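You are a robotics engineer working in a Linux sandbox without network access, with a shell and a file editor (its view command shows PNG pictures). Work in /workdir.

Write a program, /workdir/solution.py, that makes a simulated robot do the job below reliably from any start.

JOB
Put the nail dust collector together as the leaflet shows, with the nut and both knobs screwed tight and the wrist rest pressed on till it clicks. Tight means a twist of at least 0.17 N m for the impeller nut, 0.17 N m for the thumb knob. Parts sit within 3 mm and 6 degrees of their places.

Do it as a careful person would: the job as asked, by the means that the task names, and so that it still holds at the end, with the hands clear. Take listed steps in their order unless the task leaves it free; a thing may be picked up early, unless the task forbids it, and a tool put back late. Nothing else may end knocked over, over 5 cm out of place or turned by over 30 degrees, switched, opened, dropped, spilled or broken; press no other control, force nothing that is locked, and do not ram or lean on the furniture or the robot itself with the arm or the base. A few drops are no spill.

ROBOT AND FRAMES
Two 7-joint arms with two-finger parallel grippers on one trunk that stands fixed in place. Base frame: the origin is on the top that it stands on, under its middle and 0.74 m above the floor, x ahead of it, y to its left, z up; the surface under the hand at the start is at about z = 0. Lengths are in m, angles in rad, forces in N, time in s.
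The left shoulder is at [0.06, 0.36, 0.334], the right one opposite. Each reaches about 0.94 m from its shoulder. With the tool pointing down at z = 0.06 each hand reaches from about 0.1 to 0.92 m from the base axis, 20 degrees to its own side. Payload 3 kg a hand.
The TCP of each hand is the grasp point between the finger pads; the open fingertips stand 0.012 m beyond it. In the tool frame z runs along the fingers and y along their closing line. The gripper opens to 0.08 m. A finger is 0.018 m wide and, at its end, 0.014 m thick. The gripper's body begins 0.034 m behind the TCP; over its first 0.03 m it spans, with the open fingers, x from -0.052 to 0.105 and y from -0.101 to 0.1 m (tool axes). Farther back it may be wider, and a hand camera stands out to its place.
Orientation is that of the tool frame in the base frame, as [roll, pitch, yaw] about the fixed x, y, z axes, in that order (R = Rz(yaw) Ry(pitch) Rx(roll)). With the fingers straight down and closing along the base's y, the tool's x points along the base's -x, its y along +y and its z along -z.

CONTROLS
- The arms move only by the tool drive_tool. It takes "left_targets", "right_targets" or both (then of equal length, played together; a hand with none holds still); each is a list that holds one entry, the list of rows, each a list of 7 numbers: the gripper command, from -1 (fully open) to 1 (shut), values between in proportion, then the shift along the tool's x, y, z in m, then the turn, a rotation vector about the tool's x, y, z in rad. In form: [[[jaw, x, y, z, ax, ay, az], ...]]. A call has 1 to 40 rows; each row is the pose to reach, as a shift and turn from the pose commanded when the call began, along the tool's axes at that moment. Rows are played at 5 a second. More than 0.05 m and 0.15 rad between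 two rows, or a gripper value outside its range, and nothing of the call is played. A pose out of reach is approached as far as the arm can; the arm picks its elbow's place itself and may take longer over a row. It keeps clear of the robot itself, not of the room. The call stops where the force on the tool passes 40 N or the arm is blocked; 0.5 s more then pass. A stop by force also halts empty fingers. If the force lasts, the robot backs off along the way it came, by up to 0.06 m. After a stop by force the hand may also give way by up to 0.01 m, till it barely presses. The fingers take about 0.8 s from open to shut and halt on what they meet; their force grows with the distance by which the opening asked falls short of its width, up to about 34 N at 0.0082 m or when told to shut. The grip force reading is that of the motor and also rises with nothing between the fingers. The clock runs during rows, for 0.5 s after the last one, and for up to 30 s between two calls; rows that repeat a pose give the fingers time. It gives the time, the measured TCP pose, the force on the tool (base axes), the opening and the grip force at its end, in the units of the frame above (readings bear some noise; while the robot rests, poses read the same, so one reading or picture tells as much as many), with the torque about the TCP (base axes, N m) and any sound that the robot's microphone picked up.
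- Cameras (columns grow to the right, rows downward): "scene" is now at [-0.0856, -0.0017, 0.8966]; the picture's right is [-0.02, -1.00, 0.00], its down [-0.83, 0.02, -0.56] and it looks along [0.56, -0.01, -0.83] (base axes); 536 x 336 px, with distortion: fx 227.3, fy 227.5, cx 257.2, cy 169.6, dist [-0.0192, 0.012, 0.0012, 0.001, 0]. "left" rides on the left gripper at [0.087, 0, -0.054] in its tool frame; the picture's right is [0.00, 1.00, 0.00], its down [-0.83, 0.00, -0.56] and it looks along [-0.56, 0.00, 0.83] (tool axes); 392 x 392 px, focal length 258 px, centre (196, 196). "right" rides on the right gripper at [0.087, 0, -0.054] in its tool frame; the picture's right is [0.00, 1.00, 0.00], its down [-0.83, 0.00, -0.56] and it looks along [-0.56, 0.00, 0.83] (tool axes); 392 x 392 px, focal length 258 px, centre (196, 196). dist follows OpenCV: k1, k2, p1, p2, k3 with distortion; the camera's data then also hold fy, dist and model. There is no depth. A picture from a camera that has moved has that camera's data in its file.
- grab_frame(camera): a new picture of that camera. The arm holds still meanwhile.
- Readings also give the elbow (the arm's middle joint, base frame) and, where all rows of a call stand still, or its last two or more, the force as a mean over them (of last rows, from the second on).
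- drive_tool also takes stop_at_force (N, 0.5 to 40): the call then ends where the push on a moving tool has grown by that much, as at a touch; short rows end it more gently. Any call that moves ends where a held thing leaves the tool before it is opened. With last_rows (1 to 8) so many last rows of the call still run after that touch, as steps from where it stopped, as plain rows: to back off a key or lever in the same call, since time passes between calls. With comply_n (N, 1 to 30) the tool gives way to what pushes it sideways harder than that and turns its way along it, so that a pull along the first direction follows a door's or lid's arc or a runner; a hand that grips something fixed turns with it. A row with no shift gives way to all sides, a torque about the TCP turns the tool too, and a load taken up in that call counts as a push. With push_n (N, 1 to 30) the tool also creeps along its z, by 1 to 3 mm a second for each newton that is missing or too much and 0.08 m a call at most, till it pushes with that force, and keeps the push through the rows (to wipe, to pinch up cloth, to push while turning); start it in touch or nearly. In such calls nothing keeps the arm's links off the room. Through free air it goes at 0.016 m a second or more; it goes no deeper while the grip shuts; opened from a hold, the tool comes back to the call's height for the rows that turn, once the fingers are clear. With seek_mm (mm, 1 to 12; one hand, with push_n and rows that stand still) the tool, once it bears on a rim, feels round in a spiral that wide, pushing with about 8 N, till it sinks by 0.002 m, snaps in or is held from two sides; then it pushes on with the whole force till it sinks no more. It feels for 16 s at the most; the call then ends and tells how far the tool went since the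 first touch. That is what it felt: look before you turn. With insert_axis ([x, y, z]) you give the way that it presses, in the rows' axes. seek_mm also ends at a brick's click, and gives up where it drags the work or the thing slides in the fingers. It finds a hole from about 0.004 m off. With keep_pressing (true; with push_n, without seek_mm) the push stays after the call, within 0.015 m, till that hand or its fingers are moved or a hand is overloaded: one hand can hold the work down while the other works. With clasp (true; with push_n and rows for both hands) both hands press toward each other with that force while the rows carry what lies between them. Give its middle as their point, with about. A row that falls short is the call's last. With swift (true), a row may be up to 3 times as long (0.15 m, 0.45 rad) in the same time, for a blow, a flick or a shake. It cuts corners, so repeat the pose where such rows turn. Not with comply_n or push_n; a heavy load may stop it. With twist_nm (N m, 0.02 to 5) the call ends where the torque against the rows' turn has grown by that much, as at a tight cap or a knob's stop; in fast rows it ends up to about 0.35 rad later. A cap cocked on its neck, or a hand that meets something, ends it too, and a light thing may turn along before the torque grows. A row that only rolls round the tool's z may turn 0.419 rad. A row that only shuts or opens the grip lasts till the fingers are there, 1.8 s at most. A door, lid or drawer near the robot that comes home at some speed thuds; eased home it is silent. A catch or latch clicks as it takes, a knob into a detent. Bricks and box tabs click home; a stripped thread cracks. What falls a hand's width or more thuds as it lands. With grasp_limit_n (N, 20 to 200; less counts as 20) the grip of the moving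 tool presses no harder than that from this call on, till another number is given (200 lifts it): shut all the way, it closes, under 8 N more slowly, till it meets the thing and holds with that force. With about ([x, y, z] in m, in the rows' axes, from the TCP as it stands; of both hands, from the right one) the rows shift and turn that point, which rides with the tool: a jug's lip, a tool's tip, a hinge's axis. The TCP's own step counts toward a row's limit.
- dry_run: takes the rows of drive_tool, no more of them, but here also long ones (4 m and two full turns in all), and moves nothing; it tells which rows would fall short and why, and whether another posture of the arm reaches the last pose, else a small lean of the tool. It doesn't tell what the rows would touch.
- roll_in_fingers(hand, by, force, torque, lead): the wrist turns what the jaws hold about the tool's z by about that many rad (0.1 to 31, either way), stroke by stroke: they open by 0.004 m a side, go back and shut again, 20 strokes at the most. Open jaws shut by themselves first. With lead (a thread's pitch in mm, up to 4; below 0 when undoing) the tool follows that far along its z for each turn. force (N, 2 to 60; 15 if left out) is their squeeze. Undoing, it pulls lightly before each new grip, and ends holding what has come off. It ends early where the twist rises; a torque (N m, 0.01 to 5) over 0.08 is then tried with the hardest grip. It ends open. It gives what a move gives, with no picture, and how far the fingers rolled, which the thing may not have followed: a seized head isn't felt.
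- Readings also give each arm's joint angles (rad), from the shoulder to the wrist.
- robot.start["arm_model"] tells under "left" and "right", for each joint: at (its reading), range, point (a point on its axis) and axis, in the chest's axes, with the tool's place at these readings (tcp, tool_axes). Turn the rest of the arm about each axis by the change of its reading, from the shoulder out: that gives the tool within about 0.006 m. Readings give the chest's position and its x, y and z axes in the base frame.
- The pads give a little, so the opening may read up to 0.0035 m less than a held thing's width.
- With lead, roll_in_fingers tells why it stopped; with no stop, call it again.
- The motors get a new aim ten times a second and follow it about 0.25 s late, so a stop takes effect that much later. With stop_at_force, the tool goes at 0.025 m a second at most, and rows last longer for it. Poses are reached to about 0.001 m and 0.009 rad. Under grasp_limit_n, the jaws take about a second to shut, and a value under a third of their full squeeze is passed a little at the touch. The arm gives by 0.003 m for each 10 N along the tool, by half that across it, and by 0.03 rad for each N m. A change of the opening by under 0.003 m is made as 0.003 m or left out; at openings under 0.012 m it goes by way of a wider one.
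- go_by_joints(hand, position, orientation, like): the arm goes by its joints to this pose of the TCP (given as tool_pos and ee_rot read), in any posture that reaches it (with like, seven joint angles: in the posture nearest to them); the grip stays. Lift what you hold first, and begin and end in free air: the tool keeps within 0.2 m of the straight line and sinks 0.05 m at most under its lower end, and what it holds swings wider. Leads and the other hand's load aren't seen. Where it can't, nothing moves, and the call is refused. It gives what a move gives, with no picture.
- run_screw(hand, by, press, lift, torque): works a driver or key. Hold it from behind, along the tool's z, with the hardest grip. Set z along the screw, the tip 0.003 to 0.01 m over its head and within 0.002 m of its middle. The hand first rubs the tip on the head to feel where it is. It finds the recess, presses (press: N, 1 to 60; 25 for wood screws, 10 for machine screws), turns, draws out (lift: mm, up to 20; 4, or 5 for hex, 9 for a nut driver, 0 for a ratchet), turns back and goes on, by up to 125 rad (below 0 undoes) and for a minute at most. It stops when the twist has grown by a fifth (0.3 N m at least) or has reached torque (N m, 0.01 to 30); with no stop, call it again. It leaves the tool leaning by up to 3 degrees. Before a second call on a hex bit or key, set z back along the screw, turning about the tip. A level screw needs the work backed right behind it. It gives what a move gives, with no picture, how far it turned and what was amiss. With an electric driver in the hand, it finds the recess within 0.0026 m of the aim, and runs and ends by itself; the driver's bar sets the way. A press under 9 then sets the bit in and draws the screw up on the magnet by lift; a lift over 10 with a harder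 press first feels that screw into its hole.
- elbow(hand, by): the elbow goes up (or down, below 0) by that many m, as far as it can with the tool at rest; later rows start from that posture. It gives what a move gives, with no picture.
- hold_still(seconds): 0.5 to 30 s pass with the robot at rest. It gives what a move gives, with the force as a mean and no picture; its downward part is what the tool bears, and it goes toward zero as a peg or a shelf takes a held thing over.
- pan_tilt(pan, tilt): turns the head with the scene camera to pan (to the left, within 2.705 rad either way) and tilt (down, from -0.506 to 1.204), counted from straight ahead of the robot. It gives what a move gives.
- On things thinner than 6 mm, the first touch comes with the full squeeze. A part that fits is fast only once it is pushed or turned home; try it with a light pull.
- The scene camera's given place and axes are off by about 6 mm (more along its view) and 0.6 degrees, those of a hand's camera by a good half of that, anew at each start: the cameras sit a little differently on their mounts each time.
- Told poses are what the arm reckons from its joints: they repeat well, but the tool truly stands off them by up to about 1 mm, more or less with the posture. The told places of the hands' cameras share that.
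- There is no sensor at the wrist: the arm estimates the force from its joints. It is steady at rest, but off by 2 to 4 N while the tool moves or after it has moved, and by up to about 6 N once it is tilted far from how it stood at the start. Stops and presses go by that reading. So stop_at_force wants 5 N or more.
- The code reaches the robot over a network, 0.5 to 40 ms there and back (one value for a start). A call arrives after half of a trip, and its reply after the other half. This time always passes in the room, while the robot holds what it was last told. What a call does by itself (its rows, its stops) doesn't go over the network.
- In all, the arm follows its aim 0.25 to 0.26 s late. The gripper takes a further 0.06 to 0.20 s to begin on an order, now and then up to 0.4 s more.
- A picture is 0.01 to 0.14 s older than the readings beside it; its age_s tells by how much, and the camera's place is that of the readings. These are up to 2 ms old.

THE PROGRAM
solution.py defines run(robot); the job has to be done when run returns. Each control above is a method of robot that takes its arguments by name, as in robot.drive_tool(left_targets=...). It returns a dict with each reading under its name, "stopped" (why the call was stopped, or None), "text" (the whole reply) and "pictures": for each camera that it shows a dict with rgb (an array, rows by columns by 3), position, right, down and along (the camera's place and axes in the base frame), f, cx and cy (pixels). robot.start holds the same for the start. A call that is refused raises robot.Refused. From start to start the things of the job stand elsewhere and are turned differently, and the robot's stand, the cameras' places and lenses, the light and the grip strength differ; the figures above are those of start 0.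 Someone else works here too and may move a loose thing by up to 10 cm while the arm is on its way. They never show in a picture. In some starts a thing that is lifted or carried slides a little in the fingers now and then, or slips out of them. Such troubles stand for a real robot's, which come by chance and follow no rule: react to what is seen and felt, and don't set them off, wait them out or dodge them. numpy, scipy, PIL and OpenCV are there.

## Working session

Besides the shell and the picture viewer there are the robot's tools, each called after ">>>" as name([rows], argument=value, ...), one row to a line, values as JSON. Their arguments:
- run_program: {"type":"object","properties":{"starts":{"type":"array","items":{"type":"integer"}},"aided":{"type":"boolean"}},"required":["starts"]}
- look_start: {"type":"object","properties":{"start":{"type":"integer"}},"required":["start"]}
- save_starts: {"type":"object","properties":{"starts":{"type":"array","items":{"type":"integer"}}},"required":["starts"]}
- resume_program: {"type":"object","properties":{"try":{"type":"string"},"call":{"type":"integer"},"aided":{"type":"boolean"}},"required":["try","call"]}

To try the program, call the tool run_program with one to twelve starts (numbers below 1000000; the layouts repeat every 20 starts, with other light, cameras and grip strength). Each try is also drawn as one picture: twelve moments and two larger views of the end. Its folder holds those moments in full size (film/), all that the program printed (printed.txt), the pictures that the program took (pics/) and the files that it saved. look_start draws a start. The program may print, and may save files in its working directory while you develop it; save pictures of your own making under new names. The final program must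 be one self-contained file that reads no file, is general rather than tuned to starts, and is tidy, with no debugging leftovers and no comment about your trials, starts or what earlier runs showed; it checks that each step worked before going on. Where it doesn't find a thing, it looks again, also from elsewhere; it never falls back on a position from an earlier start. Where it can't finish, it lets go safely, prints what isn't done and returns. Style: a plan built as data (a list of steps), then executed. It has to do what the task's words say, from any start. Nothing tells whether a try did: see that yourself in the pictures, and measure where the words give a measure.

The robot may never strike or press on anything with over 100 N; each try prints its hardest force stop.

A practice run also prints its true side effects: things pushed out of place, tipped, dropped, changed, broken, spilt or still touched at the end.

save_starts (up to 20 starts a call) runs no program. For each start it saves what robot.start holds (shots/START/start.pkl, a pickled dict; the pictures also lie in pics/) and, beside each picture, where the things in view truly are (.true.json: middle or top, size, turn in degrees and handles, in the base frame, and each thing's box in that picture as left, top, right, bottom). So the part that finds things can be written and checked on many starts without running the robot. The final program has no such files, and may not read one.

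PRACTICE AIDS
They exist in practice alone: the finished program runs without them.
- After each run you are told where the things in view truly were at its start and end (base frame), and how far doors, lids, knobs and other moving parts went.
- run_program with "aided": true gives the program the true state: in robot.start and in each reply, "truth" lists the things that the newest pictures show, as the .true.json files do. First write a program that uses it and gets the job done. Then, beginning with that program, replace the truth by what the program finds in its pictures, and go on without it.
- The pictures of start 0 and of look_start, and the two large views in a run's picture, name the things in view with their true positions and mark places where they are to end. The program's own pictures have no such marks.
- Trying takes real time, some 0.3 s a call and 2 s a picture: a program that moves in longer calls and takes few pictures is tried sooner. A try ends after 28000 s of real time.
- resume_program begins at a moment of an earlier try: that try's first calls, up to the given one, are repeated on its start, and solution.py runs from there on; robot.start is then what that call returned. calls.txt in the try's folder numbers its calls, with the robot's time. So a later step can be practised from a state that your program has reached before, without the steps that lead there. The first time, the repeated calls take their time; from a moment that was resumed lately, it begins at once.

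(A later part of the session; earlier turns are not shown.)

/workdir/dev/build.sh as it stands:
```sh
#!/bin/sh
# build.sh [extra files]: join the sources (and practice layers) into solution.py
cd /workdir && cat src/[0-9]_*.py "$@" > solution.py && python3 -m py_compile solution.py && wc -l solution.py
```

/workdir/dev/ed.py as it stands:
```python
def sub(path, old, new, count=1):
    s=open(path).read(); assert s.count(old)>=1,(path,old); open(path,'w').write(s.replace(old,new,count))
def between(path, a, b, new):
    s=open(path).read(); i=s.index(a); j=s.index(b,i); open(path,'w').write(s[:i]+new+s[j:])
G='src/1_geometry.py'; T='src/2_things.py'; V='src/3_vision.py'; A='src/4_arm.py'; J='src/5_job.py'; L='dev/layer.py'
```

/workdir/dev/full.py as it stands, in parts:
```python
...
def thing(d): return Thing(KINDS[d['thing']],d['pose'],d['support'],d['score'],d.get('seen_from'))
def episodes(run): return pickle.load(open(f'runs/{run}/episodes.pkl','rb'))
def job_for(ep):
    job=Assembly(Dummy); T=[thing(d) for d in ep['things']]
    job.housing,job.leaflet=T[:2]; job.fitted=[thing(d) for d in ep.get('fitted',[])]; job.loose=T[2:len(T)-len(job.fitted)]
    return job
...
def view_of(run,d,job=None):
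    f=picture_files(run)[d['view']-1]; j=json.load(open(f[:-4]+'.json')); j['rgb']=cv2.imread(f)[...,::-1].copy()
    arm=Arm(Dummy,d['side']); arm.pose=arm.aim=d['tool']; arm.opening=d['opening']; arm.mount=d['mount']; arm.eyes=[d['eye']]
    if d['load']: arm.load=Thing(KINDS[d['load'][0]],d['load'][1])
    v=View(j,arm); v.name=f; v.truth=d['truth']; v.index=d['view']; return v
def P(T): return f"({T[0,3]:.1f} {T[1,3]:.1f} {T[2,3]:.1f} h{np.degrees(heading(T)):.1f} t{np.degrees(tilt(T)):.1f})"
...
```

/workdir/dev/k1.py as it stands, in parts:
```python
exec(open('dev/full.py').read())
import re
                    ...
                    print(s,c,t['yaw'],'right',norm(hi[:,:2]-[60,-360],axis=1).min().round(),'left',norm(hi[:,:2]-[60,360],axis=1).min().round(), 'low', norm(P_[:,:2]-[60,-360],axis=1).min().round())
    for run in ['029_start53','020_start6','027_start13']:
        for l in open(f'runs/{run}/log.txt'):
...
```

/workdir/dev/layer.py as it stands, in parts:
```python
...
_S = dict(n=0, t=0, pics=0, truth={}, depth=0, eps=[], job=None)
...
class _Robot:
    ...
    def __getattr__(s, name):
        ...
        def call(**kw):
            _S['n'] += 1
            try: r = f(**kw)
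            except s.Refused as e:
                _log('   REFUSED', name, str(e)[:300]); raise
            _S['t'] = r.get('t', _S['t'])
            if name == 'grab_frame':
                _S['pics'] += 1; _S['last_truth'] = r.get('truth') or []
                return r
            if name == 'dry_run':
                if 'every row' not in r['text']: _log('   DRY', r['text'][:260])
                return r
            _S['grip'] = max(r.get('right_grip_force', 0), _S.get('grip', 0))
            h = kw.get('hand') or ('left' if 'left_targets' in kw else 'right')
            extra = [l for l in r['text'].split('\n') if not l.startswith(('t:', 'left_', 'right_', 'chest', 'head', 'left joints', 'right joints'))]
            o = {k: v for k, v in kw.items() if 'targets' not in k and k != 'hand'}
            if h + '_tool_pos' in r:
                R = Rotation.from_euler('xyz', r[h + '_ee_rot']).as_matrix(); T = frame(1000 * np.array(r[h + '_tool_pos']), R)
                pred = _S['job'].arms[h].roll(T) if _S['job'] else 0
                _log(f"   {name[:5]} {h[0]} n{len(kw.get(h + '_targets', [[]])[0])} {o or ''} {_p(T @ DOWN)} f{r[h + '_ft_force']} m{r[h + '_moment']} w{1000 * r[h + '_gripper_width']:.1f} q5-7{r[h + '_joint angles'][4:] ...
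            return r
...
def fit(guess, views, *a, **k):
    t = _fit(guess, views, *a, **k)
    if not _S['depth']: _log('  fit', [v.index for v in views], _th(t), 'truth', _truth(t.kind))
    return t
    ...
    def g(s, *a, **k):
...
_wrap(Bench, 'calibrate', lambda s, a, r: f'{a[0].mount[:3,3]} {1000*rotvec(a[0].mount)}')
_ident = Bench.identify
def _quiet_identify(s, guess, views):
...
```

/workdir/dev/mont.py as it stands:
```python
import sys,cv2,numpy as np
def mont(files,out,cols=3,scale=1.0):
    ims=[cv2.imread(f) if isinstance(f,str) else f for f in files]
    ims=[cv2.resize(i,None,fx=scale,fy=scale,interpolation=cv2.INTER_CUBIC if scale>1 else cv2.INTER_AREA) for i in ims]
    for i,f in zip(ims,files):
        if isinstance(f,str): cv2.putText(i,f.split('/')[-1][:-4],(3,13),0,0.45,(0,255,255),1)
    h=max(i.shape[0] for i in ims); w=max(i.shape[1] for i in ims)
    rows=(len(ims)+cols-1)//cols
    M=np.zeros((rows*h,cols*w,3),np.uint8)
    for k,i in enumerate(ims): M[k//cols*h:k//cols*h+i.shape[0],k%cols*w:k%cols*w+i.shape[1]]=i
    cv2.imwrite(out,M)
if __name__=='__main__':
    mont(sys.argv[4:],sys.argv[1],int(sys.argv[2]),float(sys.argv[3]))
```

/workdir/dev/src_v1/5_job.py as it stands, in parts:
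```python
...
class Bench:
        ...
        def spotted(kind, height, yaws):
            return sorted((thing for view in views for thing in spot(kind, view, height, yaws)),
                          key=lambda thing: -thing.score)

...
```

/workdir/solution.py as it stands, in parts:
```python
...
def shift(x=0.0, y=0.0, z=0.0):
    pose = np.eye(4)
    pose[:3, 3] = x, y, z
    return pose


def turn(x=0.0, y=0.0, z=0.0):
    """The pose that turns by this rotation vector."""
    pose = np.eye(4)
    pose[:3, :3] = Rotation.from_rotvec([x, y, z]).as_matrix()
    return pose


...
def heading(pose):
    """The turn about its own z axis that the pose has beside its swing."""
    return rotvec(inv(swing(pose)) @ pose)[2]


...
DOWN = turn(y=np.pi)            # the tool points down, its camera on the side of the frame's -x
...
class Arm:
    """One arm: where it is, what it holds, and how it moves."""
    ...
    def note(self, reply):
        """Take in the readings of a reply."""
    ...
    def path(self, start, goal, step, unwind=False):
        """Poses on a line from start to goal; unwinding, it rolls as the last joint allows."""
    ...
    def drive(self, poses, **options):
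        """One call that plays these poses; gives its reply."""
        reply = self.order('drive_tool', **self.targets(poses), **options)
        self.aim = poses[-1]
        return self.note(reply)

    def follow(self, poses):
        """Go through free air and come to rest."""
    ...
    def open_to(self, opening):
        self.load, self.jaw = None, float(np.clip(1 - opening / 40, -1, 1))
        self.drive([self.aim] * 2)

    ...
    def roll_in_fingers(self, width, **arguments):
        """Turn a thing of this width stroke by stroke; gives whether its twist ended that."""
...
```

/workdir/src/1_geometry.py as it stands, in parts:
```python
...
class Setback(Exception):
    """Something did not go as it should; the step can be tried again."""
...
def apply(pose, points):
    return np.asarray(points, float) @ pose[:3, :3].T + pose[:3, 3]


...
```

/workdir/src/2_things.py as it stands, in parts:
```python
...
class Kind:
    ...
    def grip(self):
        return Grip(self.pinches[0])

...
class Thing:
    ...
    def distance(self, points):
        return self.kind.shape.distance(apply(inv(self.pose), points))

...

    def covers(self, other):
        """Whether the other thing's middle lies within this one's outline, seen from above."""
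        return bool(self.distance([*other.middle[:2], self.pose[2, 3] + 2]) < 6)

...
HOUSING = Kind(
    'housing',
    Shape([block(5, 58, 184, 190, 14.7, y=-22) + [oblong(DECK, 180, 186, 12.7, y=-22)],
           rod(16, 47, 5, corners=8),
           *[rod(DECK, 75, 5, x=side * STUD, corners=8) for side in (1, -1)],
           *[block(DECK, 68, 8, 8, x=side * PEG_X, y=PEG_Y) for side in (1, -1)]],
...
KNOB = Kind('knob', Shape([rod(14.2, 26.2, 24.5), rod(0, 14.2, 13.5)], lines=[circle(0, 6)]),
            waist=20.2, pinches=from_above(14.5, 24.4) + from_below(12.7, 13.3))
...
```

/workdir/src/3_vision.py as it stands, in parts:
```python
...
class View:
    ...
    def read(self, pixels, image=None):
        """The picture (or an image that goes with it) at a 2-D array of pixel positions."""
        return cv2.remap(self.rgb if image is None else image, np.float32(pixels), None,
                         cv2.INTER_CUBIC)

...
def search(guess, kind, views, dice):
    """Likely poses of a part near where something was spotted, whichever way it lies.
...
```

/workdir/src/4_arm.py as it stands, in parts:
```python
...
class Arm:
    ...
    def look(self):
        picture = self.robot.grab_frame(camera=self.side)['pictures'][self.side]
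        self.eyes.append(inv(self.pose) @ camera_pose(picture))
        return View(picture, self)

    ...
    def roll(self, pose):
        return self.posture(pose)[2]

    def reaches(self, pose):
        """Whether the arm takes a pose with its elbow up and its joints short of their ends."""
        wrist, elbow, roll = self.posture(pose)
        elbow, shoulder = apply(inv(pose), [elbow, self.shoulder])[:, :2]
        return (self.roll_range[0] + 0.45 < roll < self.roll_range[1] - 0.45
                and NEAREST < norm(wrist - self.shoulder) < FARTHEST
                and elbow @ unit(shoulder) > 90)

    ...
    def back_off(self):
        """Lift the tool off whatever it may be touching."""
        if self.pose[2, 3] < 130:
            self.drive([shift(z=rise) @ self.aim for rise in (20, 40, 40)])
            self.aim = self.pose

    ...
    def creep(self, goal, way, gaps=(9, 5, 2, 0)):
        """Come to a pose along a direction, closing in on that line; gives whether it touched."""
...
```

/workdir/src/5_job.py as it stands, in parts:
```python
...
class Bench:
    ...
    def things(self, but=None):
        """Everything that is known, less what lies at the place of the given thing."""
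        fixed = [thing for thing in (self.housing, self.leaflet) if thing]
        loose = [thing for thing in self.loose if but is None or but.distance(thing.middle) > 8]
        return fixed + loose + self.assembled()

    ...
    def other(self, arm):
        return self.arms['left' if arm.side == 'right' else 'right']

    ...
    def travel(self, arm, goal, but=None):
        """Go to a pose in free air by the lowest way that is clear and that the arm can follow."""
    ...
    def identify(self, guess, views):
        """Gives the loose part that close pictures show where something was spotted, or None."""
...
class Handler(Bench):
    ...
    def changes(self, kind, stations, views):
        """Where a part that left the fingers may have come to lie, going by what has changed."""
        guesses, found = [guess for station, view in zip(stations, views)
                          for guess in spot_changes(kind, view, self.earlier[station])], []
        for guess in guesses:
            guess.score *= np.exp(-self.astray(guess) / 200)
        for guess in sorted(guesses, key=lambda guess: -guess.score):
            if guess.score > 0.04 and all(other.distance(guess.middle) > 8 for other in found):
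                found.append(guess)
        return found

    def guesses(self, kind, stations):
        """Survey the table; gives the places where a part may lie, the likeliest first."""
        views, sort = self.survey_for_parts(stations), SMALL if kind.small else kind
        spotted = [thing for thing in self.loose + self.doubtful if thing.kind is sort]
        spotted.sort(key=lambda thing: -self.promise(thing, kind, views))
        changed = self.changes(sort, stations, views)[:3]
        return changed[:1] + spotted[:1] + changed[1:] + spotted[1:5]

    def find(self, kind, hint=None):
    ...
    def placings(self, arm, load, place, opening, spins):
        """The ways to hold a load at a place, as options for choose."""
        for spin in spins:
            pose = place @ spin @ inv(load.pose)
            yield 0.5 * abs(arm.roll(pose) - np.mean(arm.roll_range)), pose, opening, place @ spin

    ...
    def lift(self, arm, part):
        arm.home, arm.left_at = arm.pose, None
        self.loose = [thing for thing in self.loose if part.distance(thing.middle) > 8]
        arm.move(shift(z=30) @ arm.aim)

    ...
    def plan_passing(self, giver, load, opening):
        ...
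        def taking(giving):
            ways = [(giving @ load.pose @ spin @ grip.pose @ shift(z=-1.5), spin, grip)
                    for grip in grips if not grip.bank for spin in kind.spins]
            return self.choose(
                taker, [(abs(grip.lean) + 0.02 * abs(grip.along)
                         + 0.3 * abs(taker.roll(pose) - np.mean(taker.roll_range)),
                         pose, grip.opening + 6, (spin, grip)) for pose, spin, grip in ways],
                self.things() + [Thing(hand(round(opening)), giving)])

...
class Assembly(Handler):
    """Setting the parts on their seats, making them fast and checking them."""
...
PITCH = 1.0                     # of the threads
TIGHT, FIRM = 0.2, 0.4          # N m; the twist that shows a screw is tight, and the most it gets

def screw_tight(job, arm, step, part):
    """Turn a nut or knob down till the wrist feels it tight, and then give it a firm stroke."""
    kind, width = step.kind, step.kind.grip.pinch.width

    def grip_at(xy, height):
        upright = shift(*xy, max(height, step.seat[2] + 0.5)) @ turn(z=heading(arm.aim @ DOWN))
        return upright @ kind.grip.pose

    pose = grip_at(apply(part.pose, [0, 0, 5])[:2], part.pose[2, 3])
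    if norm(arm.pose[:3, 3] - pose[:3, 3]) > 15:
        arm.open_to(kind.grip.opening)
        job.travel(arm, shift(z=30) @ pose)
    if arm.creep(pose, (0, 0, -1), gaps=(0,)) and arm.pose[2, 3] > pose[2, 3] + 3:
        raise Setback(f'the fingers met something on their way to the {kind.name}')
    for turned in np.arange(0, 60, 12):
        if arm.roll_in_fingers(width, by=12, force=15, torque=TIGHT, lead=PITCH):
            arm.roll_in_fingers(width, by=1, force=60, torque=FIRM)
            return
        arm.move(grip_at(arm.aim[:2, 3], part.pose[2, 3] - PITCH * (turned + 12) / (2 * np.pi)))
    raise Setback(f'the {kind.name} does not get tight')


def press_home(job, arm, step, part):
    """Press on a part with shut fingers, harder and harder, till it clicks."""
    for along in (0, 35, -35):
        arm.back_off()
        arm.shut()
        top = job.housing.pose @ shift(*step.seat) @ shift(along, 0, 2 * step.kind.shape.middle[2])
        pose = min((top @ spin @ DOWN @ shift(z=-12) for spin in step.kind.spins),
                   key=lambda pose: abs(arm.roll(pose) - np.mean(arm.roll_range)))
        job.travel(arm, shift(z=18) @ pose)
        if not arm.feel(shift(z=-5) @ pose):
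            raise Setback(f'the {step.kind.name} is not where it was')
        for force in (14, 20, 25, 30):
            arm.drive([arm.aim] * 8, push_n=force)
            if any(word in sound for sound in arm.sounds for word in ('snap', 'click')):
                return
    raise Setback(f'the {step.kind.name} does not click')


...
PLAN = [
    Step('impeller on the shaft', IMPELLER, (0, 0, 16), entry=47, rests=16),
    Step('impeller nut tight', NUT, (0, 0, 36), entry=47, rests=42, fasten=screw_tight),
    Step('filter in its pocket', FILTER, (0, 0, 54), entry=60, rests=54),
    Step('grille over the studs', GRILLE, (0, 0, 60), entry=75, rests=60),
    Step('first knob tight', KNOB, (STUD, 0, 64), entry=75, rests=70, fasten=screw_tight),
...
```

```bash
cd /workdir; cat > /tmp/x10.py <<'EOF'


def run(robot):
    arm = Arm(robot, 'right'); left = Arm(robot, 'left')
    left.follow(left.path(left.aim, left.parking, 40))
    def show(tag, r):
        print(tag, 't', r['t'], 'h', round(np.degrees(heading(arm.pose @ DOWN)), 1), r['right_joint angles'], round(arm.opening, 1), [l for l in r['text'].splitlines() if not l.startswith(('t:', 'left_', 'right_', 'chest', 'head'))])
    def goto(h):
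        arm.open_to(30)
        arm.follow(arm.path(arm.aim, shift(461, -82, 200) @ turn(z=np.radians(h)) @ DOWN, 40, True))
        show(f'goto {h}', arm.drive([arm.aim]))
    for h, by in ((20, 1), (20, 2), (20, 2.4), (20, 3), (0, 4), (80, 2), (20, 12)):
        goto(h)
        r = arm.note(robot.roll_in_fingers(hand='right', by=by, force=15, torque=0.2, lead=1.0)); arm.aim = arm.pose
        show(f'  roll {by}', r)
EOF
cat src/[0-9]_*.py /tmp/x10.py > solution.py
```

```text
(no output)
```

>>> run_program(starts=[5], aided=true)

```text
start 5: the program ran to its end; ended at 50 s after 29 calls; force stops 0; side effects: none; picture: runs/030_start5/film.png
truly, at the start (base frame, m): collector housing middle [0.479, -0.078, 0.038], turned 87.0 degrees; fan impeller middle [0.446, -0.335, 0.016], turned 100.0 degrees; pleated filter middle [0.47, 0.269, 0.021], turned 90.0 degrees; top grille middle [0.643, 0.358, 0.02], turned -170.0 degrees; impeller nut middle [0.427, -0.236, 0.011], turned -51.0 degrees; thumb knob middle [0.511, -0.185, 0.014], turned -140.0 degrees; thumb knob middle [0.62, -0.205, 0.014], turned 7.0 degrees; wrist rest middle [0.571, -0.424, 0.017], turned 109.0 degrees; filter board middle [0.548, 0.27, 0.003], turned 90.0 degrees; impeller board middle [0.524, -0.349, 0.003], turned 81.0 degrees; dust collector leaflet middle [0.248, -0.005, 0.133], turned 90.0 degrees
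truly, at the end (base frame, m): collector housing middle [0.479, -0.078, 0.038], turned 87.0 degrees; fan impeller middle [0.446, -0.335, 0.016], turned 100.0 degrees; pleated filter middle [0.47, 0.269, 0.021], turned 90.0 degrees; top grille middle [0.643, 0.358, 0.02], turned -170.0 degrees; impeller nut middle [0.427, -0.236, 0.011], turned -51.0 degrees; thumb knob middle [0.511, -0.185, 0.014], turned -140.0 degrees; thumb knob middle [0.62, -0.205, 0.014], turned 7.0 degrees; wrist rest middle [0.571, -0.424, 0.017], turned 109.0 degrees; dust collector leaflet middle [0.248, -0.005, 0.133], turned 90.0 degrees; impeller board middle [0.524, -0.349, 0.003], turned 81.0 degrees; filter board middle [0.548, 0.27, 0.003], turned 90.0 degrees
goto 20 t 6.6 h 19.8 [0.271, 0.026, 0.335, 2.419, -0.014, 0.702, 0.272] 30.4 ["right joints allow a turn about the tool's z of: [1.745, -3.84]"]
  roll 1 t 9.8 h 19.8 [0.271, 0.026, 0.335, 2.419, -0.016, 0.702, 0.272] 0.0 ['fingers rolled: 0.0', 'strokes: 0', 'stopped: the jaws are shut, and hold nothing']
goto 20 t 12.8 h 20.3 [0.271, 0.026, 0.335, 2.416, -0.016, 0.703, 0.264] 30.1 ["right joints allow a turn about the tool's z of: [1.745, -3.84]"]
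  roll 2 t 15.7 h 20.3 [0.271, 0.026, 0.335, 2.416, -0.016, 0.703, 0.264] 0.0 ['fingers rolled: 0.0', 'strokes: 0', 'stopped: the jaws are shut, and hold nothing']
goto 20 t 18.6 h 19.9 [0.269, 0.023, 0.335, 2.424, -0.01, 0.691, 0.264] 30.1 ["right joints allow a turn about the tool's z of: [1.745, -3.84]"]
  roll 2.4 t 21.8 h 19.9 [0.269, 0.023, 0.335, 2.424, -0.01, 0.691, 0.264] 0.0 ['fingers rolled: 0.0', 'strokes: 0', 'stopped: the jaws are shut, and hold nothing']
goto 20 t 24.8 h 19.9 [0.271, 0.021, 0.335, 2.424, -0.01, 0.691, 0.267] 30.1 ["right joints allow a turn about the tool's z of: [1.745, -3.84]"]
  roll 3 t 27.7 h 19.9 [0.271, 0.024, 0.335, 2.421, -0.007, 0.698, 0.262] 0.0 ['fingers rolled: 0.0', 'strokes: 0', 'stopped: the jaws are shut, and hold nothing']
goto 0 t 31.0 h -0.0 [0.278, 0.024, 0.33, 2.421, -0.026, 0.696, 0.628] 30.1 ["right joints allow a turn about the tool's z of: [1.396, -4.189]"]
  roll 4 t 34.2 h -0.0 [0.278, 0.024, 0.33, 2.421, -0.026, 0.696, 0.628] 0.0 ['fingers rolled: 0.0', 'strokes: 0', 'stopped: the jaws are shut, and hold nothing']
goto 80 t 39.1 h 80.1 [0.257, 0.026, 0.347, 2.417, 0.0, 0.702, -0.794] 30.1 ["right joints allow a turn about the tool's z of: [2.793, -2.793]"]
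  roll 2 t 42.1 h 80.1 [0.257, 0.026, 0.347, 2.417, 0.0, 0.702, -0.794] 0.0 ['fingers rolled: 0.0', 'strokes: 0', 'stopped: the jaws are shut, and hold nothing']
goto 20 t 46.4 h 19.9 [0.274, 0.023, 0.332, 2.419, -0.009, 0.7, 0.264] 30.1 ["right joints allow a turn about the tool's z of: [1.745, -3.84]"]
  roll 12 t 49.6 h 19.9 [0.274, 0.023, 0.332, 2.419, -0.009, 0.7, 0.264] 0.0 ['fingers rolled: 0.0', 'strokes: 0', 'stopped: the jaws are shut, and hold nothing']
```

```bash
cd /workdir; cat dev/resume.py; grep -n "roll_ " runs/029_start44/log.txt | cut -c1-330
```

```text
# ================= practice-only: fill in what a resumed start lacks =================
_MODEL = {'left': {'at': [0.43651, 0.09896, 0.05864, 1.91131, -0.00628, 1.13115, 0.49724], 'range': [[-2.86234, 2.86234], [-1.72788, 1.72788], [-2.86234, 2.86234], [0.10472, 3.03687], [-2.86234, 2.86234], [-0.57596, 3.12414], [-3.64774, 2.07694]], 'point': [[0.06, 0.36, 0.0], [0.06, 0.36, 0.0], [0.0883, 0.3468, 0.3145], [0.1605, 0.3078, 0.3064], [0.497, 0.1256, 0.2177], [0.497, 0.1256, 0.2177], [0.5744, 0.0836, 0.1107]], 'axis': [[0.0, 0.0, -1.0], [0.4227, 0.9063, 0.0], [-0.0895, 0.0418, -0.9951], [0.4748, 0.8801, -0.0058], [-0.7953, 0.4319, 0.4253], [0.4772, 0.8788, -0.0001], [-0.0003, 0.0002, 1.0]], 'slides': [False, False, False, False, False, False, False], 'tcp': [0.5744, 0.0836, 0.0107], 'tool_axes': [[-1.0, 0.0002, -0.0003], [0.0002, 1.0, -0.0002], [0.0003, -0.0002, -1.0]]}, 'right': {'at': [0.10105, -0.35657, 0.12689, 2.42967, 0.05044, 1.0664, 0.19478], 'range': [[-2.86234, 2.86234], [-1.72788, 1.72788], [-2.86234, 2.86234], [0.10472, 3.03687], [-2.86234, 2.86234], [-0.57596, 3.12414], [-3.64774, 2.07694]], 'point': [[0.06, -0.36, 0.0], [0.06, -0.36, 0.0], [-0.0497, -0.3711, 0.2962], [0.0255, -0.353, 0.3247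], [0.3935, -0.2758, 0.2113], [0.3935, -0.2758, 0.2113], [0.4798, -0.2587, 0.1043]], 'axis': [[0.0, 0.0, 1.0], [-0.1008, 0.9949, 0.0], [-0.3473, -0.0352, 0.9371], [-0.2181, 0.9749, -0.0442], [0.8587, 0.1702, -0.4833], [-0.1944, 0.9809, 0.0], [-0.0001, 0.0, -1.0]], 'slides': [False, False, False, False, False, False, False], 'tcp': [0.4798, -0.2587, 0.0043], 'tool_axes': [[-1.0, -0.0009, 0.0001], [-0.0009, 1.0, 0.0], [-0.0001, 0.0, -1.0]]}}
_run2 = run
def run(robot):
    if 'left' not in (robot.start.get('pictures') or {}) or 'right' not in robot.start['pictures']:
        start = dict(robot.hold_still(seconds=0.5)); start['arm_model'] = robot.start.get('arm_model', _MODEL)
        start['pictures'] = {side: robot.grab_frame(camera=side)['pictures'][side] for side in ('left', 'right')}
        _S['pics'] += 2; robot.start = start
    _run2(robot)
194:[ 195  299.2]    roll_ r n0 {'by': 12, 'force': 15, 'torque': 0.2, 'lead': 1.0} (487.2 -23.2 55.9 h-60.3 t0.4) f[0.3, -0.8, -1.3] m[0.02, -0.01, -0.05] w38.1 q5-7[0.286, 0.464, 1.518]~1.71 e42 fingers rolled: 12.008 | strokes: 5
196:[ 197  349.3]    roll_ r n0 {'by': 12, 'force': 15, 'torque': 0.2, 'lead': 1.0} (487.0 -23.5 51.7 h-28.0 t0.4) f[-0.4, -0.5, -0.2] m[0.15, -0.05, 0.04] w37.8 q5-7[0.169, 0.433, 1.04]~1.17 e27 fingers rolled: 12.008 | strokes: 5
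198:[ 199  399.9]    roll_ r n0 {'by': 12, 'force': 15, 'torque': 0.2, 'lead': 1.0} (487.5 -23.8 50.2 h4.3 t0.7) f[-0.2, 1.1, -1.4] m[-0.09, -0.02, 0.0] w37.8 q5-7[-0.014, 0.443, 0.6]~0.59 e1 fingers rolled: 12.008 | strokes: 5
200:[ 201  415.3]    roll_ r n0 {'by': 12, 'force': 15, 'torque': 0.2, 'lead': 1.0} (486.7 -23.1 51.1 h-92.0 t0.2) f[-0.8, -0.4, -0.5] m[0.1, -0.02, 0.16] w37.8 q5-7[0.346, 0.457, 2.035]~2.28 e52 fingers rolled: 1.117 | strokes: 3 | stopped: the twist at the wrist rose to the torque asked for
201:[ 202  435.8]    roll_ r n0 {'by': 1, 'force': 60, 'torque': 0.4} (486.1 -22.9 50.5 h-49.2 t0.0) f[-1.1, -2.1, -1.5] m[0.28, -0.19, -0.05] w37.5 q5-7[0.187, 0.431, 1.396]~1.53 e27 fingers rolled: 0.017 | strokes: 2 | stopped: the twist at the wrist rose to the torque asked for
437:[ 429  780.4]    roll_ r n0 {'by': 12, 'force': 15, 'torque': 0.2, 'lead': 1.0} (489.9 52.9 93.2 h-60.6 t0.3) f[-2.2, -0.9, -0.8] m[0.07, -0.12, 0.1] w38.1 q5-7[0.246, 0.602, 1.658]~1.82 e41 fingers rolled: 12.008 | strokes: 5
439:[ 431  829.7]    roll_ r n0 {'by': 12, 'force': 15, 'torque': 0.2, 'lead': 1.0} (489.8 53.3 92.2 h-27.9 t0.3) f[-1.4, 0.3, -0.6] m[-0.1, -0.21, 0.01] w38.1 q5-7[0.119, 0.607, 1.175]~1.25 e20 fingers rolled: 12.008 | strokes: 5
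441:[ 433  879.7]    roll_ r n0 {'by': 12, 'force': 15, 'torque': 0.2, 'lead': 1.0} (489.6 53.3 89.8 h4.6 t0.6) f[-0.9, -0.7, 1.1] m[0.1, -0.14, 0.13] w38.1 q5-7[0.024, 0.583, 0.665]~0.67 e1 fingers rolled: 12.008 | strokes: 5
443:[ 435  904.7]    roll_ r n0 {'by': 12, 'force': 15, 'torque': 0.2, 'lead': 1.0} (489.7 53.7 91.1 h70.8 t0.5) f[-2.2, -0.5, -1.2] m[0.12, -0.19, -0.06] w37.8 q5-7[-0.211, 0.599, -0.323]~-0.46 e34 fingers rolled: 1.658 | strokes: 4 | stopped: the twist at the wrist rose to the torque asked for
444:[ 436  917.9]    roll_ r n0 {'by': 1, 'force': 60, 'torque': 0.4} (490.0 53.7 90.9 h52.4 t0.3) f[-0.2, 1.3, -1.2] m[-0.09, -0.11, 0.08] w37.5 q5-7[-0.157, 0.6, -0.04]~-0.14 e24 fingers rolled: 0.017 | strokes: 2 | stopped: the twist at the wrist rose to the torque asked for
542:[ 529 1064.9]    roll_ r n0 {'by': 12, 'force': 15, 'torque': 0.2, 'lead': 1.0} (482.3 -102.1 93.5 h-75.2 t0.4) f[-2.8, -0.8, 1.3] m[0.13, -0.22, -0.05] w37.8 q5-7[0.251, 0.463, 1.682]~1.87 e40 fingers rolled: 12.008 | strokes: 5
544:[ 531 1114.2]    roll_ r n0 {'by': 12, 'force': 15, 'torque': 0.2, 'lead': 1.0} (482.5 -101.8 91.8 h-43.4 t0.6) f[-1.1, 0.7, -0.6] m[-0.01, -0.18, 0.06] w37.8 q5-7[0.171, 0.433, 1.189]~1.32 e29 fingers rolled: 12.008 | strokes: 5
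546:[ 533 1165.7]    roll_ r n0 {'by': 12, 'force': 15, 'torque': 0.2, 'lead': 1.0} (481.9 -102.0 88.2 h-11.8 t0.2) f[-0.4, -2.0, -0.8] m[0.31, 0.03, 0.07] w37.8 q5-7[0.239, 0.44, 0.583]~0.75 e35 fingers rolled: 12.008 | strokes: 5
548:[ 535 1190.1]    roll_ r n0 {'by': 12, 'force': 15, 'torque': 0.2, 'lead': 1.0} (481.3 -102.1 91.3 h95.3 t0.1) f[-2.2, -1.2, -1.0] m[0.17, -0.18, 0.02] w37.5 q5-7[0.012, 0.429, -1.122]~-1.11 e2 fingers rolled: 1.065 | strokes: 3 | stopped: the twist at the wrist rose to the torque asked for
549:[ 536 1203.1]    roll_ r n0 {'by': 1, 'force': 60, 'torque': 0.4} (481.5 -101.7 91.2 h79.6 t0.1) f[-0.7, -0.1, 0.7] m[-0.04, -0.08, -0.03] w37.5 q5-7[0.038, 0.431, -0.866]~-0.84 e7 fingers rolled: 0.035 | strokes: 2 | stopped: the twist at the wrist rose to the torque asked for
```

```bash
cd /workdir; cat > /tmp/ed2.py <<'EOF'
exec(open('dev/ed.py').read())
between(J,"def screw_tight(","def press_home(",'''def screw_tight(job, arm, step, part):
    """Turn a nut or knob down till the wrist feels it tight, and then give it a firm stroke.

    The strokes are half turns in the middle of the wrist's range: toward its ends the whole arm
    swings along, and its shoulder could touch the leaflet.
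    """
    kind, width = step.kind, step.kind.grip.pinch.width
    axis = shift(*apply(part.pose, [0, 0, 5])[:2]) @ turn(z=heading(arm.aim @ DOWN))
    axis = axis @ turn(z=-arm.sign * arm.wound(axis @ DOWN))

    def grip_at(turned, yaw):
        height = max(part.pose[2, 3] - PITCH * turned / (2 * np.pi), step.seat[2] + 0.5)
        return axis @ shift(z=height) @ turn(z=yaw) @ kind.grip.pose

    def stroke(turned, **arguments):
        arm.follow(arm.path(arm.aim, grip_at(turned, np.pi / 2), 40, unwind=True))
        return arm.roll_in_fingers(width, **arguments)

    pose = grip_at(0, 0)
    if norm(arm.pose[:3, 3] - pose[:3, 3]) > 15:
        arm.open_to(kind.grip.opening)
        job.travel(arm, shift(z=30) @ pose)
        if arm.creep(pose, (0, 0, -1)) and arm.pose[2, 3] > pose[2, 3] + 3:
            raise Setback(f'the fingers met something on their way to the {kind.name}')
    for turned in np.pi * np.arange(20):
        if stroke(turned, by=np.pi, force=15, torque=TIGHT, lead=PITCH):
            stroke(turned, by=1, force=60, torque=FIRM)
            return
    raise Setback(f'the {kind.name} does not get tight')


''')
sub(A,'''    def reaches(self, pose):''','''    def wound(self, pose):
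        """About how far the last joint is from the middle of its range."""
        return self.roll(pose) - np.mean(self.roll_range)

    def reaches(self, pose):''')
s=open(J).read()
s=s.replace("abs(arm.roll(pose) - np.mean(arm.roll_range))","abs(arm.wound(pose))").replace("abs(taker.roll(pose) - np.mean(taker.roll_range))","abs(taker.wound(pose))")
open(J,'w').write(s)
sub(L,"q5-7{r[h + '_joint angles'][4:]}","q1 {r[h + '_joint angles'][0]} q5-7{r[h + '_joint angles'][4:]}")
EOF
python3 /tmp/ed2.py; grep -n "wound\|roll_range" src/*; cat > dev/e7.py <<'EOF'
exec(open('dev/full.py').read())
def replay(run,call,seeds=(0,1,2)):
    eps=episodes(run); e=[e for e in eps if e['name']=='identify' and e['call']==call][0]
    job=job_for(e); g=thing(e['args'][0]); V=[view_of(run,d) for d in e['args'][1]]
    for s in seeds:
        job.dice=np.random.default_rng(s)
        if VERB:
            S=search(g,g.kind,V,np.random.default_rng(s)); print('   ',[(P(t.pose),round(t.score)) for t in sorted((fit(x,V,job.things(but=g)) for x in S),key=lambda t:-t.score)[:3]])
        r=job.identify(g,V); print(run,call,r and (P(r.pose),round(r.support,2),round(r.score)))
VERB=1
for run,call in (('029_start53',375),('029_start56',792),('029_start56',863)): replay(run,call)
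EOF
OMP_NUM_THREADS=1 python3 dev/e7.py
```

```text
src/4_arm.py:16:        self.roll_range, self.easy_joints = model['range'][6], model['at']
src/4_arm.py:87:        lowest = np.mean(self.roll_range) - np.pi
src/4_arm.py:93:    def wound(self, pose):
src/4_arm.py:95:        return self.roll(pose) - np.mean(self.roll_range)
src/4_arm.py:101:        return (self.roll_range[0] + 0.45 < roll < self.roll_range[1] - 0.45
src/5_job.py:161:        ring.sort(key=arm.roll, reverse=bool(arm.last_joint > np.mean(arm.roll_range)))
src/5_job.py:315:            yield 0.5 * abs(arm.wound(pose)), pose, opening, place @ spin
src/5_job.py:444:                         + 0.3 * abs(taker.wound(pose)),
src/5_job.py:640:    axis = axis @ turn(z=-arm.sign * arm.wound(axis @ DOWN))
src/5_job.py:670:                   key=lambda pose: abs(arm.wound(pose)))
    [('(601.7 153.3 5.5 h-98.2 t0.1)', 491), ('(601.7 153.3 5.5 h-98.2 t0.1)', 490), ('(601.7 153.3 5.5 h-98.2 t0.1)', 490)]
029_start53 375 None
    [('(601.7 153.3 5.5 h-98.2 t0.1)', 490), ('(601.7 153.3 5.5 h-98.2 t0.1)', 490), ('(601.7 153.3 5.5 h-98.2 t0.1)', 490)]
029_start53 375 None
    [('(601.7 153.3 5.5 h-98.2 t0.1)', 491), ('(601.7 153.3 5.5 h-98.2 t0.1)', 490), ('(601.7 153.3 5.5 h-98.2 t0.1)', 490)]
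029_start53 375 None
    [('(617.3 -147.6 10.3 h-150.7 t32.4)', 217), ('(617.3 -147.6 10.3 h-150.7 t32.4)', 216), ('(617.3 -147.6 10.3 h-150.7 t32.4)', 216)]
029_start56 792 ('(611.3 -136.8 29.8 h-151.0 t147.4)', np.float64(0.62), 178)
    [('(617.3 -147.6 10.3 h-150.7 t32.3)', 217), ('(617.3 -147.6 10.3 h-150.7 t32.3)', 217), ('(617.3 -147.6 10.3 h-150.7 t32.3)', 216)]
029_start56 792 None
    [('(615.1 -143.5 5.8 h-150.9 t2.2)', 243), ('(617.3 -147.6 10.3 h-150.7 t32.4)', 217), ('(617.3 -147.6 10.3 h-150.7 t32.3)', 217)]
029_start56 792 None
    [('(614.9 -142.8 5.9 h-150.9 t0.3)', 244), ('(614.9 -142.8 5.9 h29.2 t0.4)', 241), ('(614.9 -142.8 5.9 h29.2 t0.4)', 241)]
029_start56 863 None
    [('(614.9 -142.8 5.8 h-150.9 t1.1)', 243), ('(614.9 -142.8 5.9 h29.1 t0.4)', 242), ('(614.9 -143.0 28.9 h-160.9 t179.6)', 204)]
029_start56 863 None
    [('(614.9 -142.8 5.9 h29.2 t0.4)', 241), ('(614.9 -142.9 5.9 h-150.9 t0.1)', 241), ('(614.9 -142.9 5.9 h-150.9 t0.3)', 240)]
029_start56 863 None
```

```bash
cd /workdir; cat > /tmp/ed3.py <<'EOF'
exec(open('dev/ed.py').read())
sub(J,'''        """Everything that is known, less what lies at the place of the given thing."""''','''        """Everything that is known, less what may be the given thing."""''')
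sub(J,'''        loose = [thing for thing in self.loose if but is None or but.distance(thing.middle) > 8]
''','''        loose = [thing for thing in self.loose if but is None or not but.may_be(thing)]
''')
sub(J,"if part.distance(thing.middle) > 8]","if not part.may_be(thing)]")
sub(J,"all(other.distance(guess.middle) > 8 for other in found)","all(other.distance(guess.middle) > 8 for other in found)")
sub(T,'''    def covers(self, other):''','''    def may_be(self, other):
        """Whether the other thing lies at this one's place or is of its kind, which is unique."""
        return self.distance(other.middle) < 8 or (self.kind is other.kind and not self.kind.small)

    def covers(self, other):''')
sub(J,"        return changed[:1] + spotted[:1] + changed[1:] + spotted[1:5]\n","""        first = changed[:1] + spotted[:1] if kind.small else spotted[:1] + changed[:1]
        return first + changed[1:] + spotted[1:5]
""")
EOF
python3 /tmp/ed3.py; sed -i 's/^VERB=1/VERB=0/; s/^def replay(run,call,seeds=(0,1,2))/def replay(run,call,seeds=(0,1))/' dev/e7.py; OMP_NUM_THREADS=1 python3 dev/e7.py
cat > /tmp/x11.py <<'EOF'

def _x(robot):
    job = Assembly(robot); _S['job'] = job
    arm = job.arms['right']; arm.jaw = 1 - arm.opening / 40
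    job.housing = Thing(HOUSING, shift(471.9, -158, 0) @ turn(z=np.radians(97.6)))
    part = Thing(KNOB, shift(*arm.pose[:2, 3], 70))
    screw_tight(job, arm, PLAN[4], part)
    arm.back_off(); arm.look()
_run = _x
EOF
dev/build.sh dev/layer.py /tmp/x11.py dev/resume.py
```

```text
029_start53 375 ('(601.7 153.3 5.5 h-98.1 t0.0)', np.float64(0.73), 547)
029_start53 375 ('(601.7 153.3 5.5 h-98.1 t0.0)', np.float64(0.73), 547)
029_start56 792 ('(617.4 -147.8 10.7 h-150.7 t33.6)', np.float64(0.76), 254)
029_start56 792 ('(617.4 -147.8 10.7 h-150.7 t33.6)', np.float64(0.76), 254)
029_start56 863 ('(614.9 -143.0 5.9 h-150.9 t0.0)', np.float64(0.79), 269)
029_start56 863 ('(614.9 -143.0 5.9 h29.1 t0.0)', np.float64(0.78), 266)
1759 solution.py
```

>>> resume_program(try="029_start53", call=480, aided=true)

```text
start 53: the program ran to its end; ended at 1047 s after 45 calls; force stops 0; side effects: none; picture: runs/031_start53/film.png
truly, at the start (base frame, m): collector housing middle [0.495, -0.155, 0.038], turned 98.0 degrees; fan impeller middle [0.429, -0.498, 0.015], turned 5.0 degrees; pleated filter middle [0.451, 0.259, 0.021], turned 76.0 degrees; top grille middle [0.604, 0.154, 0.021], turned 82.0 degrees; impeller nut middle [0.488, -0.353, 0.014], turned 105.0 degrees; thumb knob middle [0.556, -0.539, 0.014], turned 147.0 degrees; thumb knob middle [0.652, -0.302, 0.014], turned 151.0 degrees; wrist rest middle [0.606, -0.399, 0.017], turned 49.0 degrees; filter board middle [0.531, 0.163, 0.003], turned 82.0 degrees; impeller board middle [0.528, -0.401, 0.003], turned 84.0 degrees; dust collector leaflet middle [0.249, -0.167, 0.133], turned 86.0 degrees
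truly, at the end (base frame, m): collector housing middle [0.493, -0.154, 0.038], turned 97.0 degrees; pleated filter middle [0.471, -0.157, 0.069], turned -82.0 degrees; top grille middle [0.471, -0.157, 0.075], turned 97.0 degrees; thumb knob middle [0.556, -0.539, 0.014], turned 147.0 degrees; thumb knob middle [0.462, -0.08, 0.077], turned -70.0 degrees; wrist rest middle [0.606, -0.399, 0.017], turned 49.0 degrees; dust collector leaflet middle [0.249, -0.167, 0.133], turned 86.0 degrees; filter board middle [0.531, 0.163, 0.003], turned 82.0 degrees; impeller board middle [0.528, -0.401, 0.003], turned 84.0 degrees
```

```bash
cd /workdir; cat runs/031_start53/log.txt | cut -c1-300
```

```text
[   1  845.0]    drive r n12  (461.8 -80.2 96.5 h170.0 t0.3) f[-1.0, -1.1, -0.6] m[0.17, -0.07, -0.13] w31.8 q1 -0.099 q5-7[-0.463, 0.497, -2.028]~-2.36 e74 
[   2  853.1]    roll_ r n0 {'by': 3.141592653589793, 'force': 15, 'torque': 0.2, 'lead': 1.0} (461.6 -81.2 96.0 h-10.2 t0.2) f[-0.7, -0.9, -0.3] m[0.02, 0.02, -0.07] w38.1 q1 0.482 q5-7[-0.073, 0.431, 0.836]~0.78 e12 fingers rolled: 3.142 | strokes: 2
[   3  857.6]    drive r n20  (461.7 -79.9 96.1 h146.6 t0.2) f[-0.1, -0.3, -0.4] m[0.04, 0.06, -0.15] w38.1 q1 -0.021 q5-7[-0.408, 0.48, -1.658]~-1.94 e63 
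[   4  859.0]    drive r n4  (461.6 -79.8 96.0 h170.0 t0.4) f[0.0, -2.2, 0.0] m[0.09, -0.01, -0.05] w38.1 q1 -0.103 q5-7[-0.464, 0.497, -2.028]~-2.36 e74 
[   5  867.7]    roll_ r n0 {'by': 3.141592653589793, 'force': 15, 'torque': 0.2, 'lead': 1.0} (462.3 -80.4 95.5 h-10.1 t0.1) f[-2.0, 0.4, 0.6] m[-0.06, -0.09, -0.02] w38.1 q1 0.478 q5-7[-0.075, 0.438, 0.836]~0.78 e11 fingers rolled: 3.142 | strokes: 2
[   6  872.2]    drive r n20  (462.0 -80.0 95.7 h146.6 t0.0) f[-1.6, -0.2, 0.3] m[0.02, -0.09, -0.23] w38.1 q1 -0.026 q5-7[-0.408, 0.475, -1.66]~-1.95 e64 
[   7  873.6]    drive r n4  (461.4 -79.8 95.6 h170.2 t0.1) f[-1.5, -0.9, -0.4] m[0.03, -0.18, -0.13] w38.1 q1 -0.103 q5-7[-0.475, 0.489, -2.023]~-2.36 e75 
[   8  882.2]    roll_ r n0 {'by': 3.141592653589793, 'force': 15, 'torque': 0.2, 'lead': 1.0} (462.4 -80.8 94.8 h-9.8 t0.1) f[-1.7, 0.3, -0.6] m[-0.04, -0.19, -0.11] w38.1 q1 0.478 q5-7[-0.075, 0.436, 0.831]~0.77 e11 fingers rolled: 3.142 | strokes: 2
[   9  886.8]    drive r n20  (461.4 -80.2 95.5 h146.3 t0.3) f[0.3, -0.7, -0.3] m[0.05, 0.05, -0.07] w38.1 q1 -0.021 q5-7[-0.412, 0.482, -1.649]~-1.94 e64 
[  10  888.1]    drive r n4  (461.5 -80.6 95.6 h169.8 t0.5) f[0.3, -0.6, -0.1] m[0.03, 0.1, -0.1] w38.1 q1 -0.096 q5-7[-0.482, 0.49, -2.011]~-2.34 e74 
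[  11  896.5]    roll_ r n0 {'by': 3.141592653589793, 'force': 15, 'torque': 0.2, 'lead': 1.0} (462.1 -80.6 95.1 h-10.4 t0.2) f[-2.0, -0.3, 0.8] m[-0.06, -0.05, -0.18] w38.1 q1 0.482 q5-7[-0.082, 0.44, 0.848]~0.79 e11 fingers rolled: 3.142 | strokes: 2
[  12  901.1]    drive r n20  (461.9 -80.2 94.4 h146.7 t0.4) f[-1.5, -0.4, 0.3] m[0.03, -0.2, -0.05] w38.1 q1 -0.021 q5-7[-0.424, 0.476, -1.649]~-1.94 e65 
[  13  902.4]    drive r n4  (461.7 -79.8 94.6 h170.0 t0.2) f[-1.6, -1.2, 0.2] m[0.25, -0.07, 0.01] w38.1 q1 -0.105 q5-7[-0.478, 0.494, -2.018]~-2.36 e76 
[  14  911.1]    roll_ r n0 {'by': 3.141592653589793, 'force': 15, 'torque': 0.2, 'lead': 1.0} (461.9 -80.4 94.0 h-10.0 t0.0) f[-1.1, -0.3, 1.8] m[0.08, -0.04, -0.17] w38.1 q1 0.482 q5-7[-0.079, 0.433, 0.838]~0.78 e12 fingers rolled: 3.142 | strokes: 2
[  15  915.6]    drive r n20  (461.4 -80.0 93.4 h146.8 t0.1) f[-2.1, 0.1, 0.6] m[-0.02, -0.18, 0.06] w38.1 q1 -0.026 q5-7[-0.426, 0.471, -1.648]~-1.95 e65 
[  16  917.0]    drive r n4  (461.4 -80.0 94.0 h169.7 t0.3) f[-0.8, -0.1, -0.6] m[-0.08, -0.13, -0.09] w38.1 q1 -0.105 q5-7[-0.489, 0.483, -2.004]~-2.35 e76 
[  17  925.7]    roll_ r n0 {'by': 3.141592653589793, 'force': 15, 'torque': 0.2, 'lead': 1.0} (462.4 -80.6 93.5 h-10.2 t0.1) f[-0.9, -0.5, -0.7] m[0.0, -0.05, -0.06] w38.1 q1 0.483 q5-7[-0.079, 0.431, 0.843]~0.79 e11 fingers rolled: 3.142 | strokes: 2
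[  18  930.2]    drive r n20  (461.6 -80.0 93.1 h146.5 t0.1) f[-1.1, -0.3, -0.3] m[-0.09, -0.09, -0.02] w38.1 q1 -0.026 q5-7[-0.428, 0.471, -1.642]~-1.94 e66 
[  19  931.6]    drive r n4  (461.9 -80.4 93.4 h169.7 t0.3) f[-1.2, -0.8, 0.6] m[-0.04, -0.12, -0.01] w38.1 q1 -0.105 q5-7[-0.492, 0.483, -2.002]~-2.35 e76 
[  20  940.3]    roll_ r n0 {'by': 3.141592653589793, 'force': 15, 'torque': 0.2, 'lead': 1.0} (461.9 -80.5 92.8 h-10.2 t0.1) f[-1.1, 0.4, -1.6] m[-0.01, -0.1, -0.09] w38.1 q1 0.483 q5-7[-0.077, 0.433, 0.841]~0.78 e12 fingers rolled: 3.142 | strokes: 2
[  21  945.1]    drive r n20  (461.2 -79.4 93.0 h146.6 t0.1) f[-1.2, 0.5, -1.2] m[0.0, -0.18, 0.02] w38.1 q1 -0.031 q5-7[-0.422, 0.473, -1.649]~-1.95 e67 
[  22  946.4]    drive r n4  (461.0 -79.6 93.2 h170.1 t0.1) f[-0.5, 0.0, 0.7] m[-0.2, -0.08, 0.04] w38.1 q1 -0.108 q5-7[-0.492, 0.483, -2.009]~-2.36 e77 
[  23  954.8]    roll_ r n0 {'by': 3.141592653589793, 'force': 15, 'torque': 0.2, 'lead': 1.0} (462.7 -80.7 92.7 h-10.1 t0.3) f[-0.7, 0.0, -0.1] m[0.01, 0.07, -0.03] w38.1 q1 0.489 q5-7[-0.082, 0.426, 0.845]~0.79 e11 fingers rolled: 3.142 | strokes: 2
[  24  959.4]    drive r n20  (461.6 -79.5 92.3 h146.6 t0.4) f[-1.0, -0.2, -0.5] m[-0.01, 0.02, 0.04] w38.1 q1 -0.035 q5-7[-0.422, 0.468, -1.651]~-1.96 e67 
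[  25  960.8]    drive r n4  (461.6 -79.9 92.4 h169.9 t0.2) f[-0.1, 0.4, 0.6] m[-0.08, 0.01, -0.08] w38.1 q1 -0.115 q5-7[-0.489, 0.485, -2.011]~-2.36 e79 
[  26  969.5]    roll_ r n0 {'by': 3.141592653589793, 'force': 15, 'torque': 0.2, 'lead': 1.0} (462.3 -80.3 93.1 h-10.0 t0.2) f[-1.1, -0.9, 0.4] m[0.03, 0.02, -0.02] w38.1 q1 0.482 q5-7[-0.07, 0.428, 0.833]~0.78 e11 fingers rolled: 3.142 | strokes: 2
[  27  974.0]    drive r n20  (461.6 -80.3 91.5 h146.5 t0.2) f[-1.7, -0.1, 0.4] m[-0.11, -0.15, 0.06] w38.1 q1 -0.035 q5-7[-0.428, 0.468, -1.644]~-1.95 e67 
[  28  975.4]    drive r n4  (461.5 -80.6 91.5 h169.9 t0.1) f[-0.4, 0.7, -0.6] m[-0.09, 0.1, -0.04] w38.1 q1 -0.113 q5-7[-0.497, 0.483, -2.005]~-2.36 e79 
[  29  984.0]    roll_ r n0 {'by': 3.141592653589793, 'force': 15, 'torque': 0.2, 'lead': 1.0} (462.0 -80.8 90.8 h-10.4 t0.3) f[-0.9, -1.1, -1.2] m[0.07, -0.2, -0.03] w38.1 q1 0.483 q5-7[-0.065, 0.426, 0.833]~0.78 e11 fingers rolled: 3.142 | strokes: 2
[  30  988.6]    drive r n20  (461.3 -80.2 91.2 h146.9 t0.3) f[-0.9, 0.4, -1.1] m[-0.1, 0.0, -0.08] w38.1 q1 -0.024 q5-7[-0.438, 0.471, -1.641]~-1.95 e66 
[  31  990.0]    drive r n4  (461.5 -79.7 91.2 h170.2 t0.5) f[0.5, -0.3, 0.0] m[0.02, 0.07, -0.11] w38.1 q1 -0.099 q5-7[-0.506, 0.485, -1.997]~-2.35 e78 
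[  32  998.6]    roll_ r n0 {'by': 3.141592653589793, 'force': 15, 'torque': 0.2, 'lead': 1.0} (462.3 -80.6 91.6 h-9.9 t0.1) f[-1.3, -0.3, -0.5] m[0.0, -0.06, -0.06] w38.1 q1 0.485 q5-7[-0.073, 0.429, 0.833]~0.78 e11 fingers rolled: 3.142 | strokes: 2
[  33 1003.2]    drive r n20  (461.2 -80.4 90.9 h146.7 t0.3) f[0.0, -0.4, -0.5] m[-0.01, 0.03, -0.15] w38.1 q1 -0.024 q5-7[-0.443, 0.468, -1.634]~-1.94 e67 
[  34 1004.5]    drive r n4  (461.3 -80.5 90.6 h169.9 t0.4) f[-0.9, -1.1, -1.2] m[0.16, -0.09, 0.12] w38.1 q1 -0.101 q5-7[-0.511, 0.478, -1.991]~-2.35 e77 
[  35 1012.9]    roll_ r n0 {'by': 3.141592653589793, 'force': 15, 'torque': 0.2, 'lead': 1.0} (462.0 -80.4 90.0 h-10.2 t0.4) f[-0.3, -0.6, -0.1] m[-0.03, 0.05, -0.06] w38.1 q1 0.496 q5-7[-0.087, 0.424, 0.852]~0.80 e11 fingers rolled: 3.142 | strokes: 2
[  36 1017.4]    drive r n20  (461.8 -80.5 90.7 h146.7 t0.1) f[-1.5, 0.2, -0.9] m[-0.09, 0.1, -0.21] w38.1 q1 -0.031 q5-7[-0.438, 0.471, -1.639]~-1.95 e68 
[  37 1018.8]    drive r n4  (461.6 -80.5 90.8 h170.2 t0.1) f[-1.0, -0.1, -1.4] m[-0.07, -0.1, -0.08] w38.1 q1 -0.113 q5-7[-0.503, 0.48, -2.004]~-2.36 e80 
[  38 1031.0]    roll_ r n0 {'by': 3.141592653589793, 'force': 15, 'torque': 0.2, 'lead': 1.0} (461.6 -80.5 90.9 h162.7 t0.1) f[-0.2, 0.5, -1.0] m[0.0, -0.11, -0.02] w38.1 q1 -0.087 q5-7[-0.483, 0.476, -1.887]~-2.23 e76 fingers rolled: 0.035 | strokes: 2 | stopped: the twist at the wrist rose to the
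[  39 1032.0]    drive r n2  (461.4 -80.5 90.8 h169.8 t0.1) f[-0.7, 0.2, -1.1] m[-0.07, -0.17, -0.12] w38.1 q1 -0.112 q5-7[-0.504, 0.482, -1.995]~-2.35 e79 
[  40 1045.3]    roll_ r n0 {'by': 1, 'force': 60, 'torque': 0.4} (461.5 -80.5 91.0 h153.0 t0.1) f[-1.9, -1.5, -0.3] m[0.13, -0.24, -0.12] w37.4 q1 -0.056 q5-7[-0.457, 0.473, -1.735]~-2.06 e71 fingers rolled: 0.017 | strokes: 2 | stopped: the twist at the wrist rose to the torque asked for
[  41 1046.5]    drive r n3  (460.9 -80.3 131.0 h153.0 t0.1) f[-1.1, 0.2, -0.7] m[-0.12, -0.08, -0.23] w37.4 q1 -0.134 q5-7[-0.312, 0.545, -1.838]~-2.06 e53 
[  42 1046.5] END cpu 1.152473548
```

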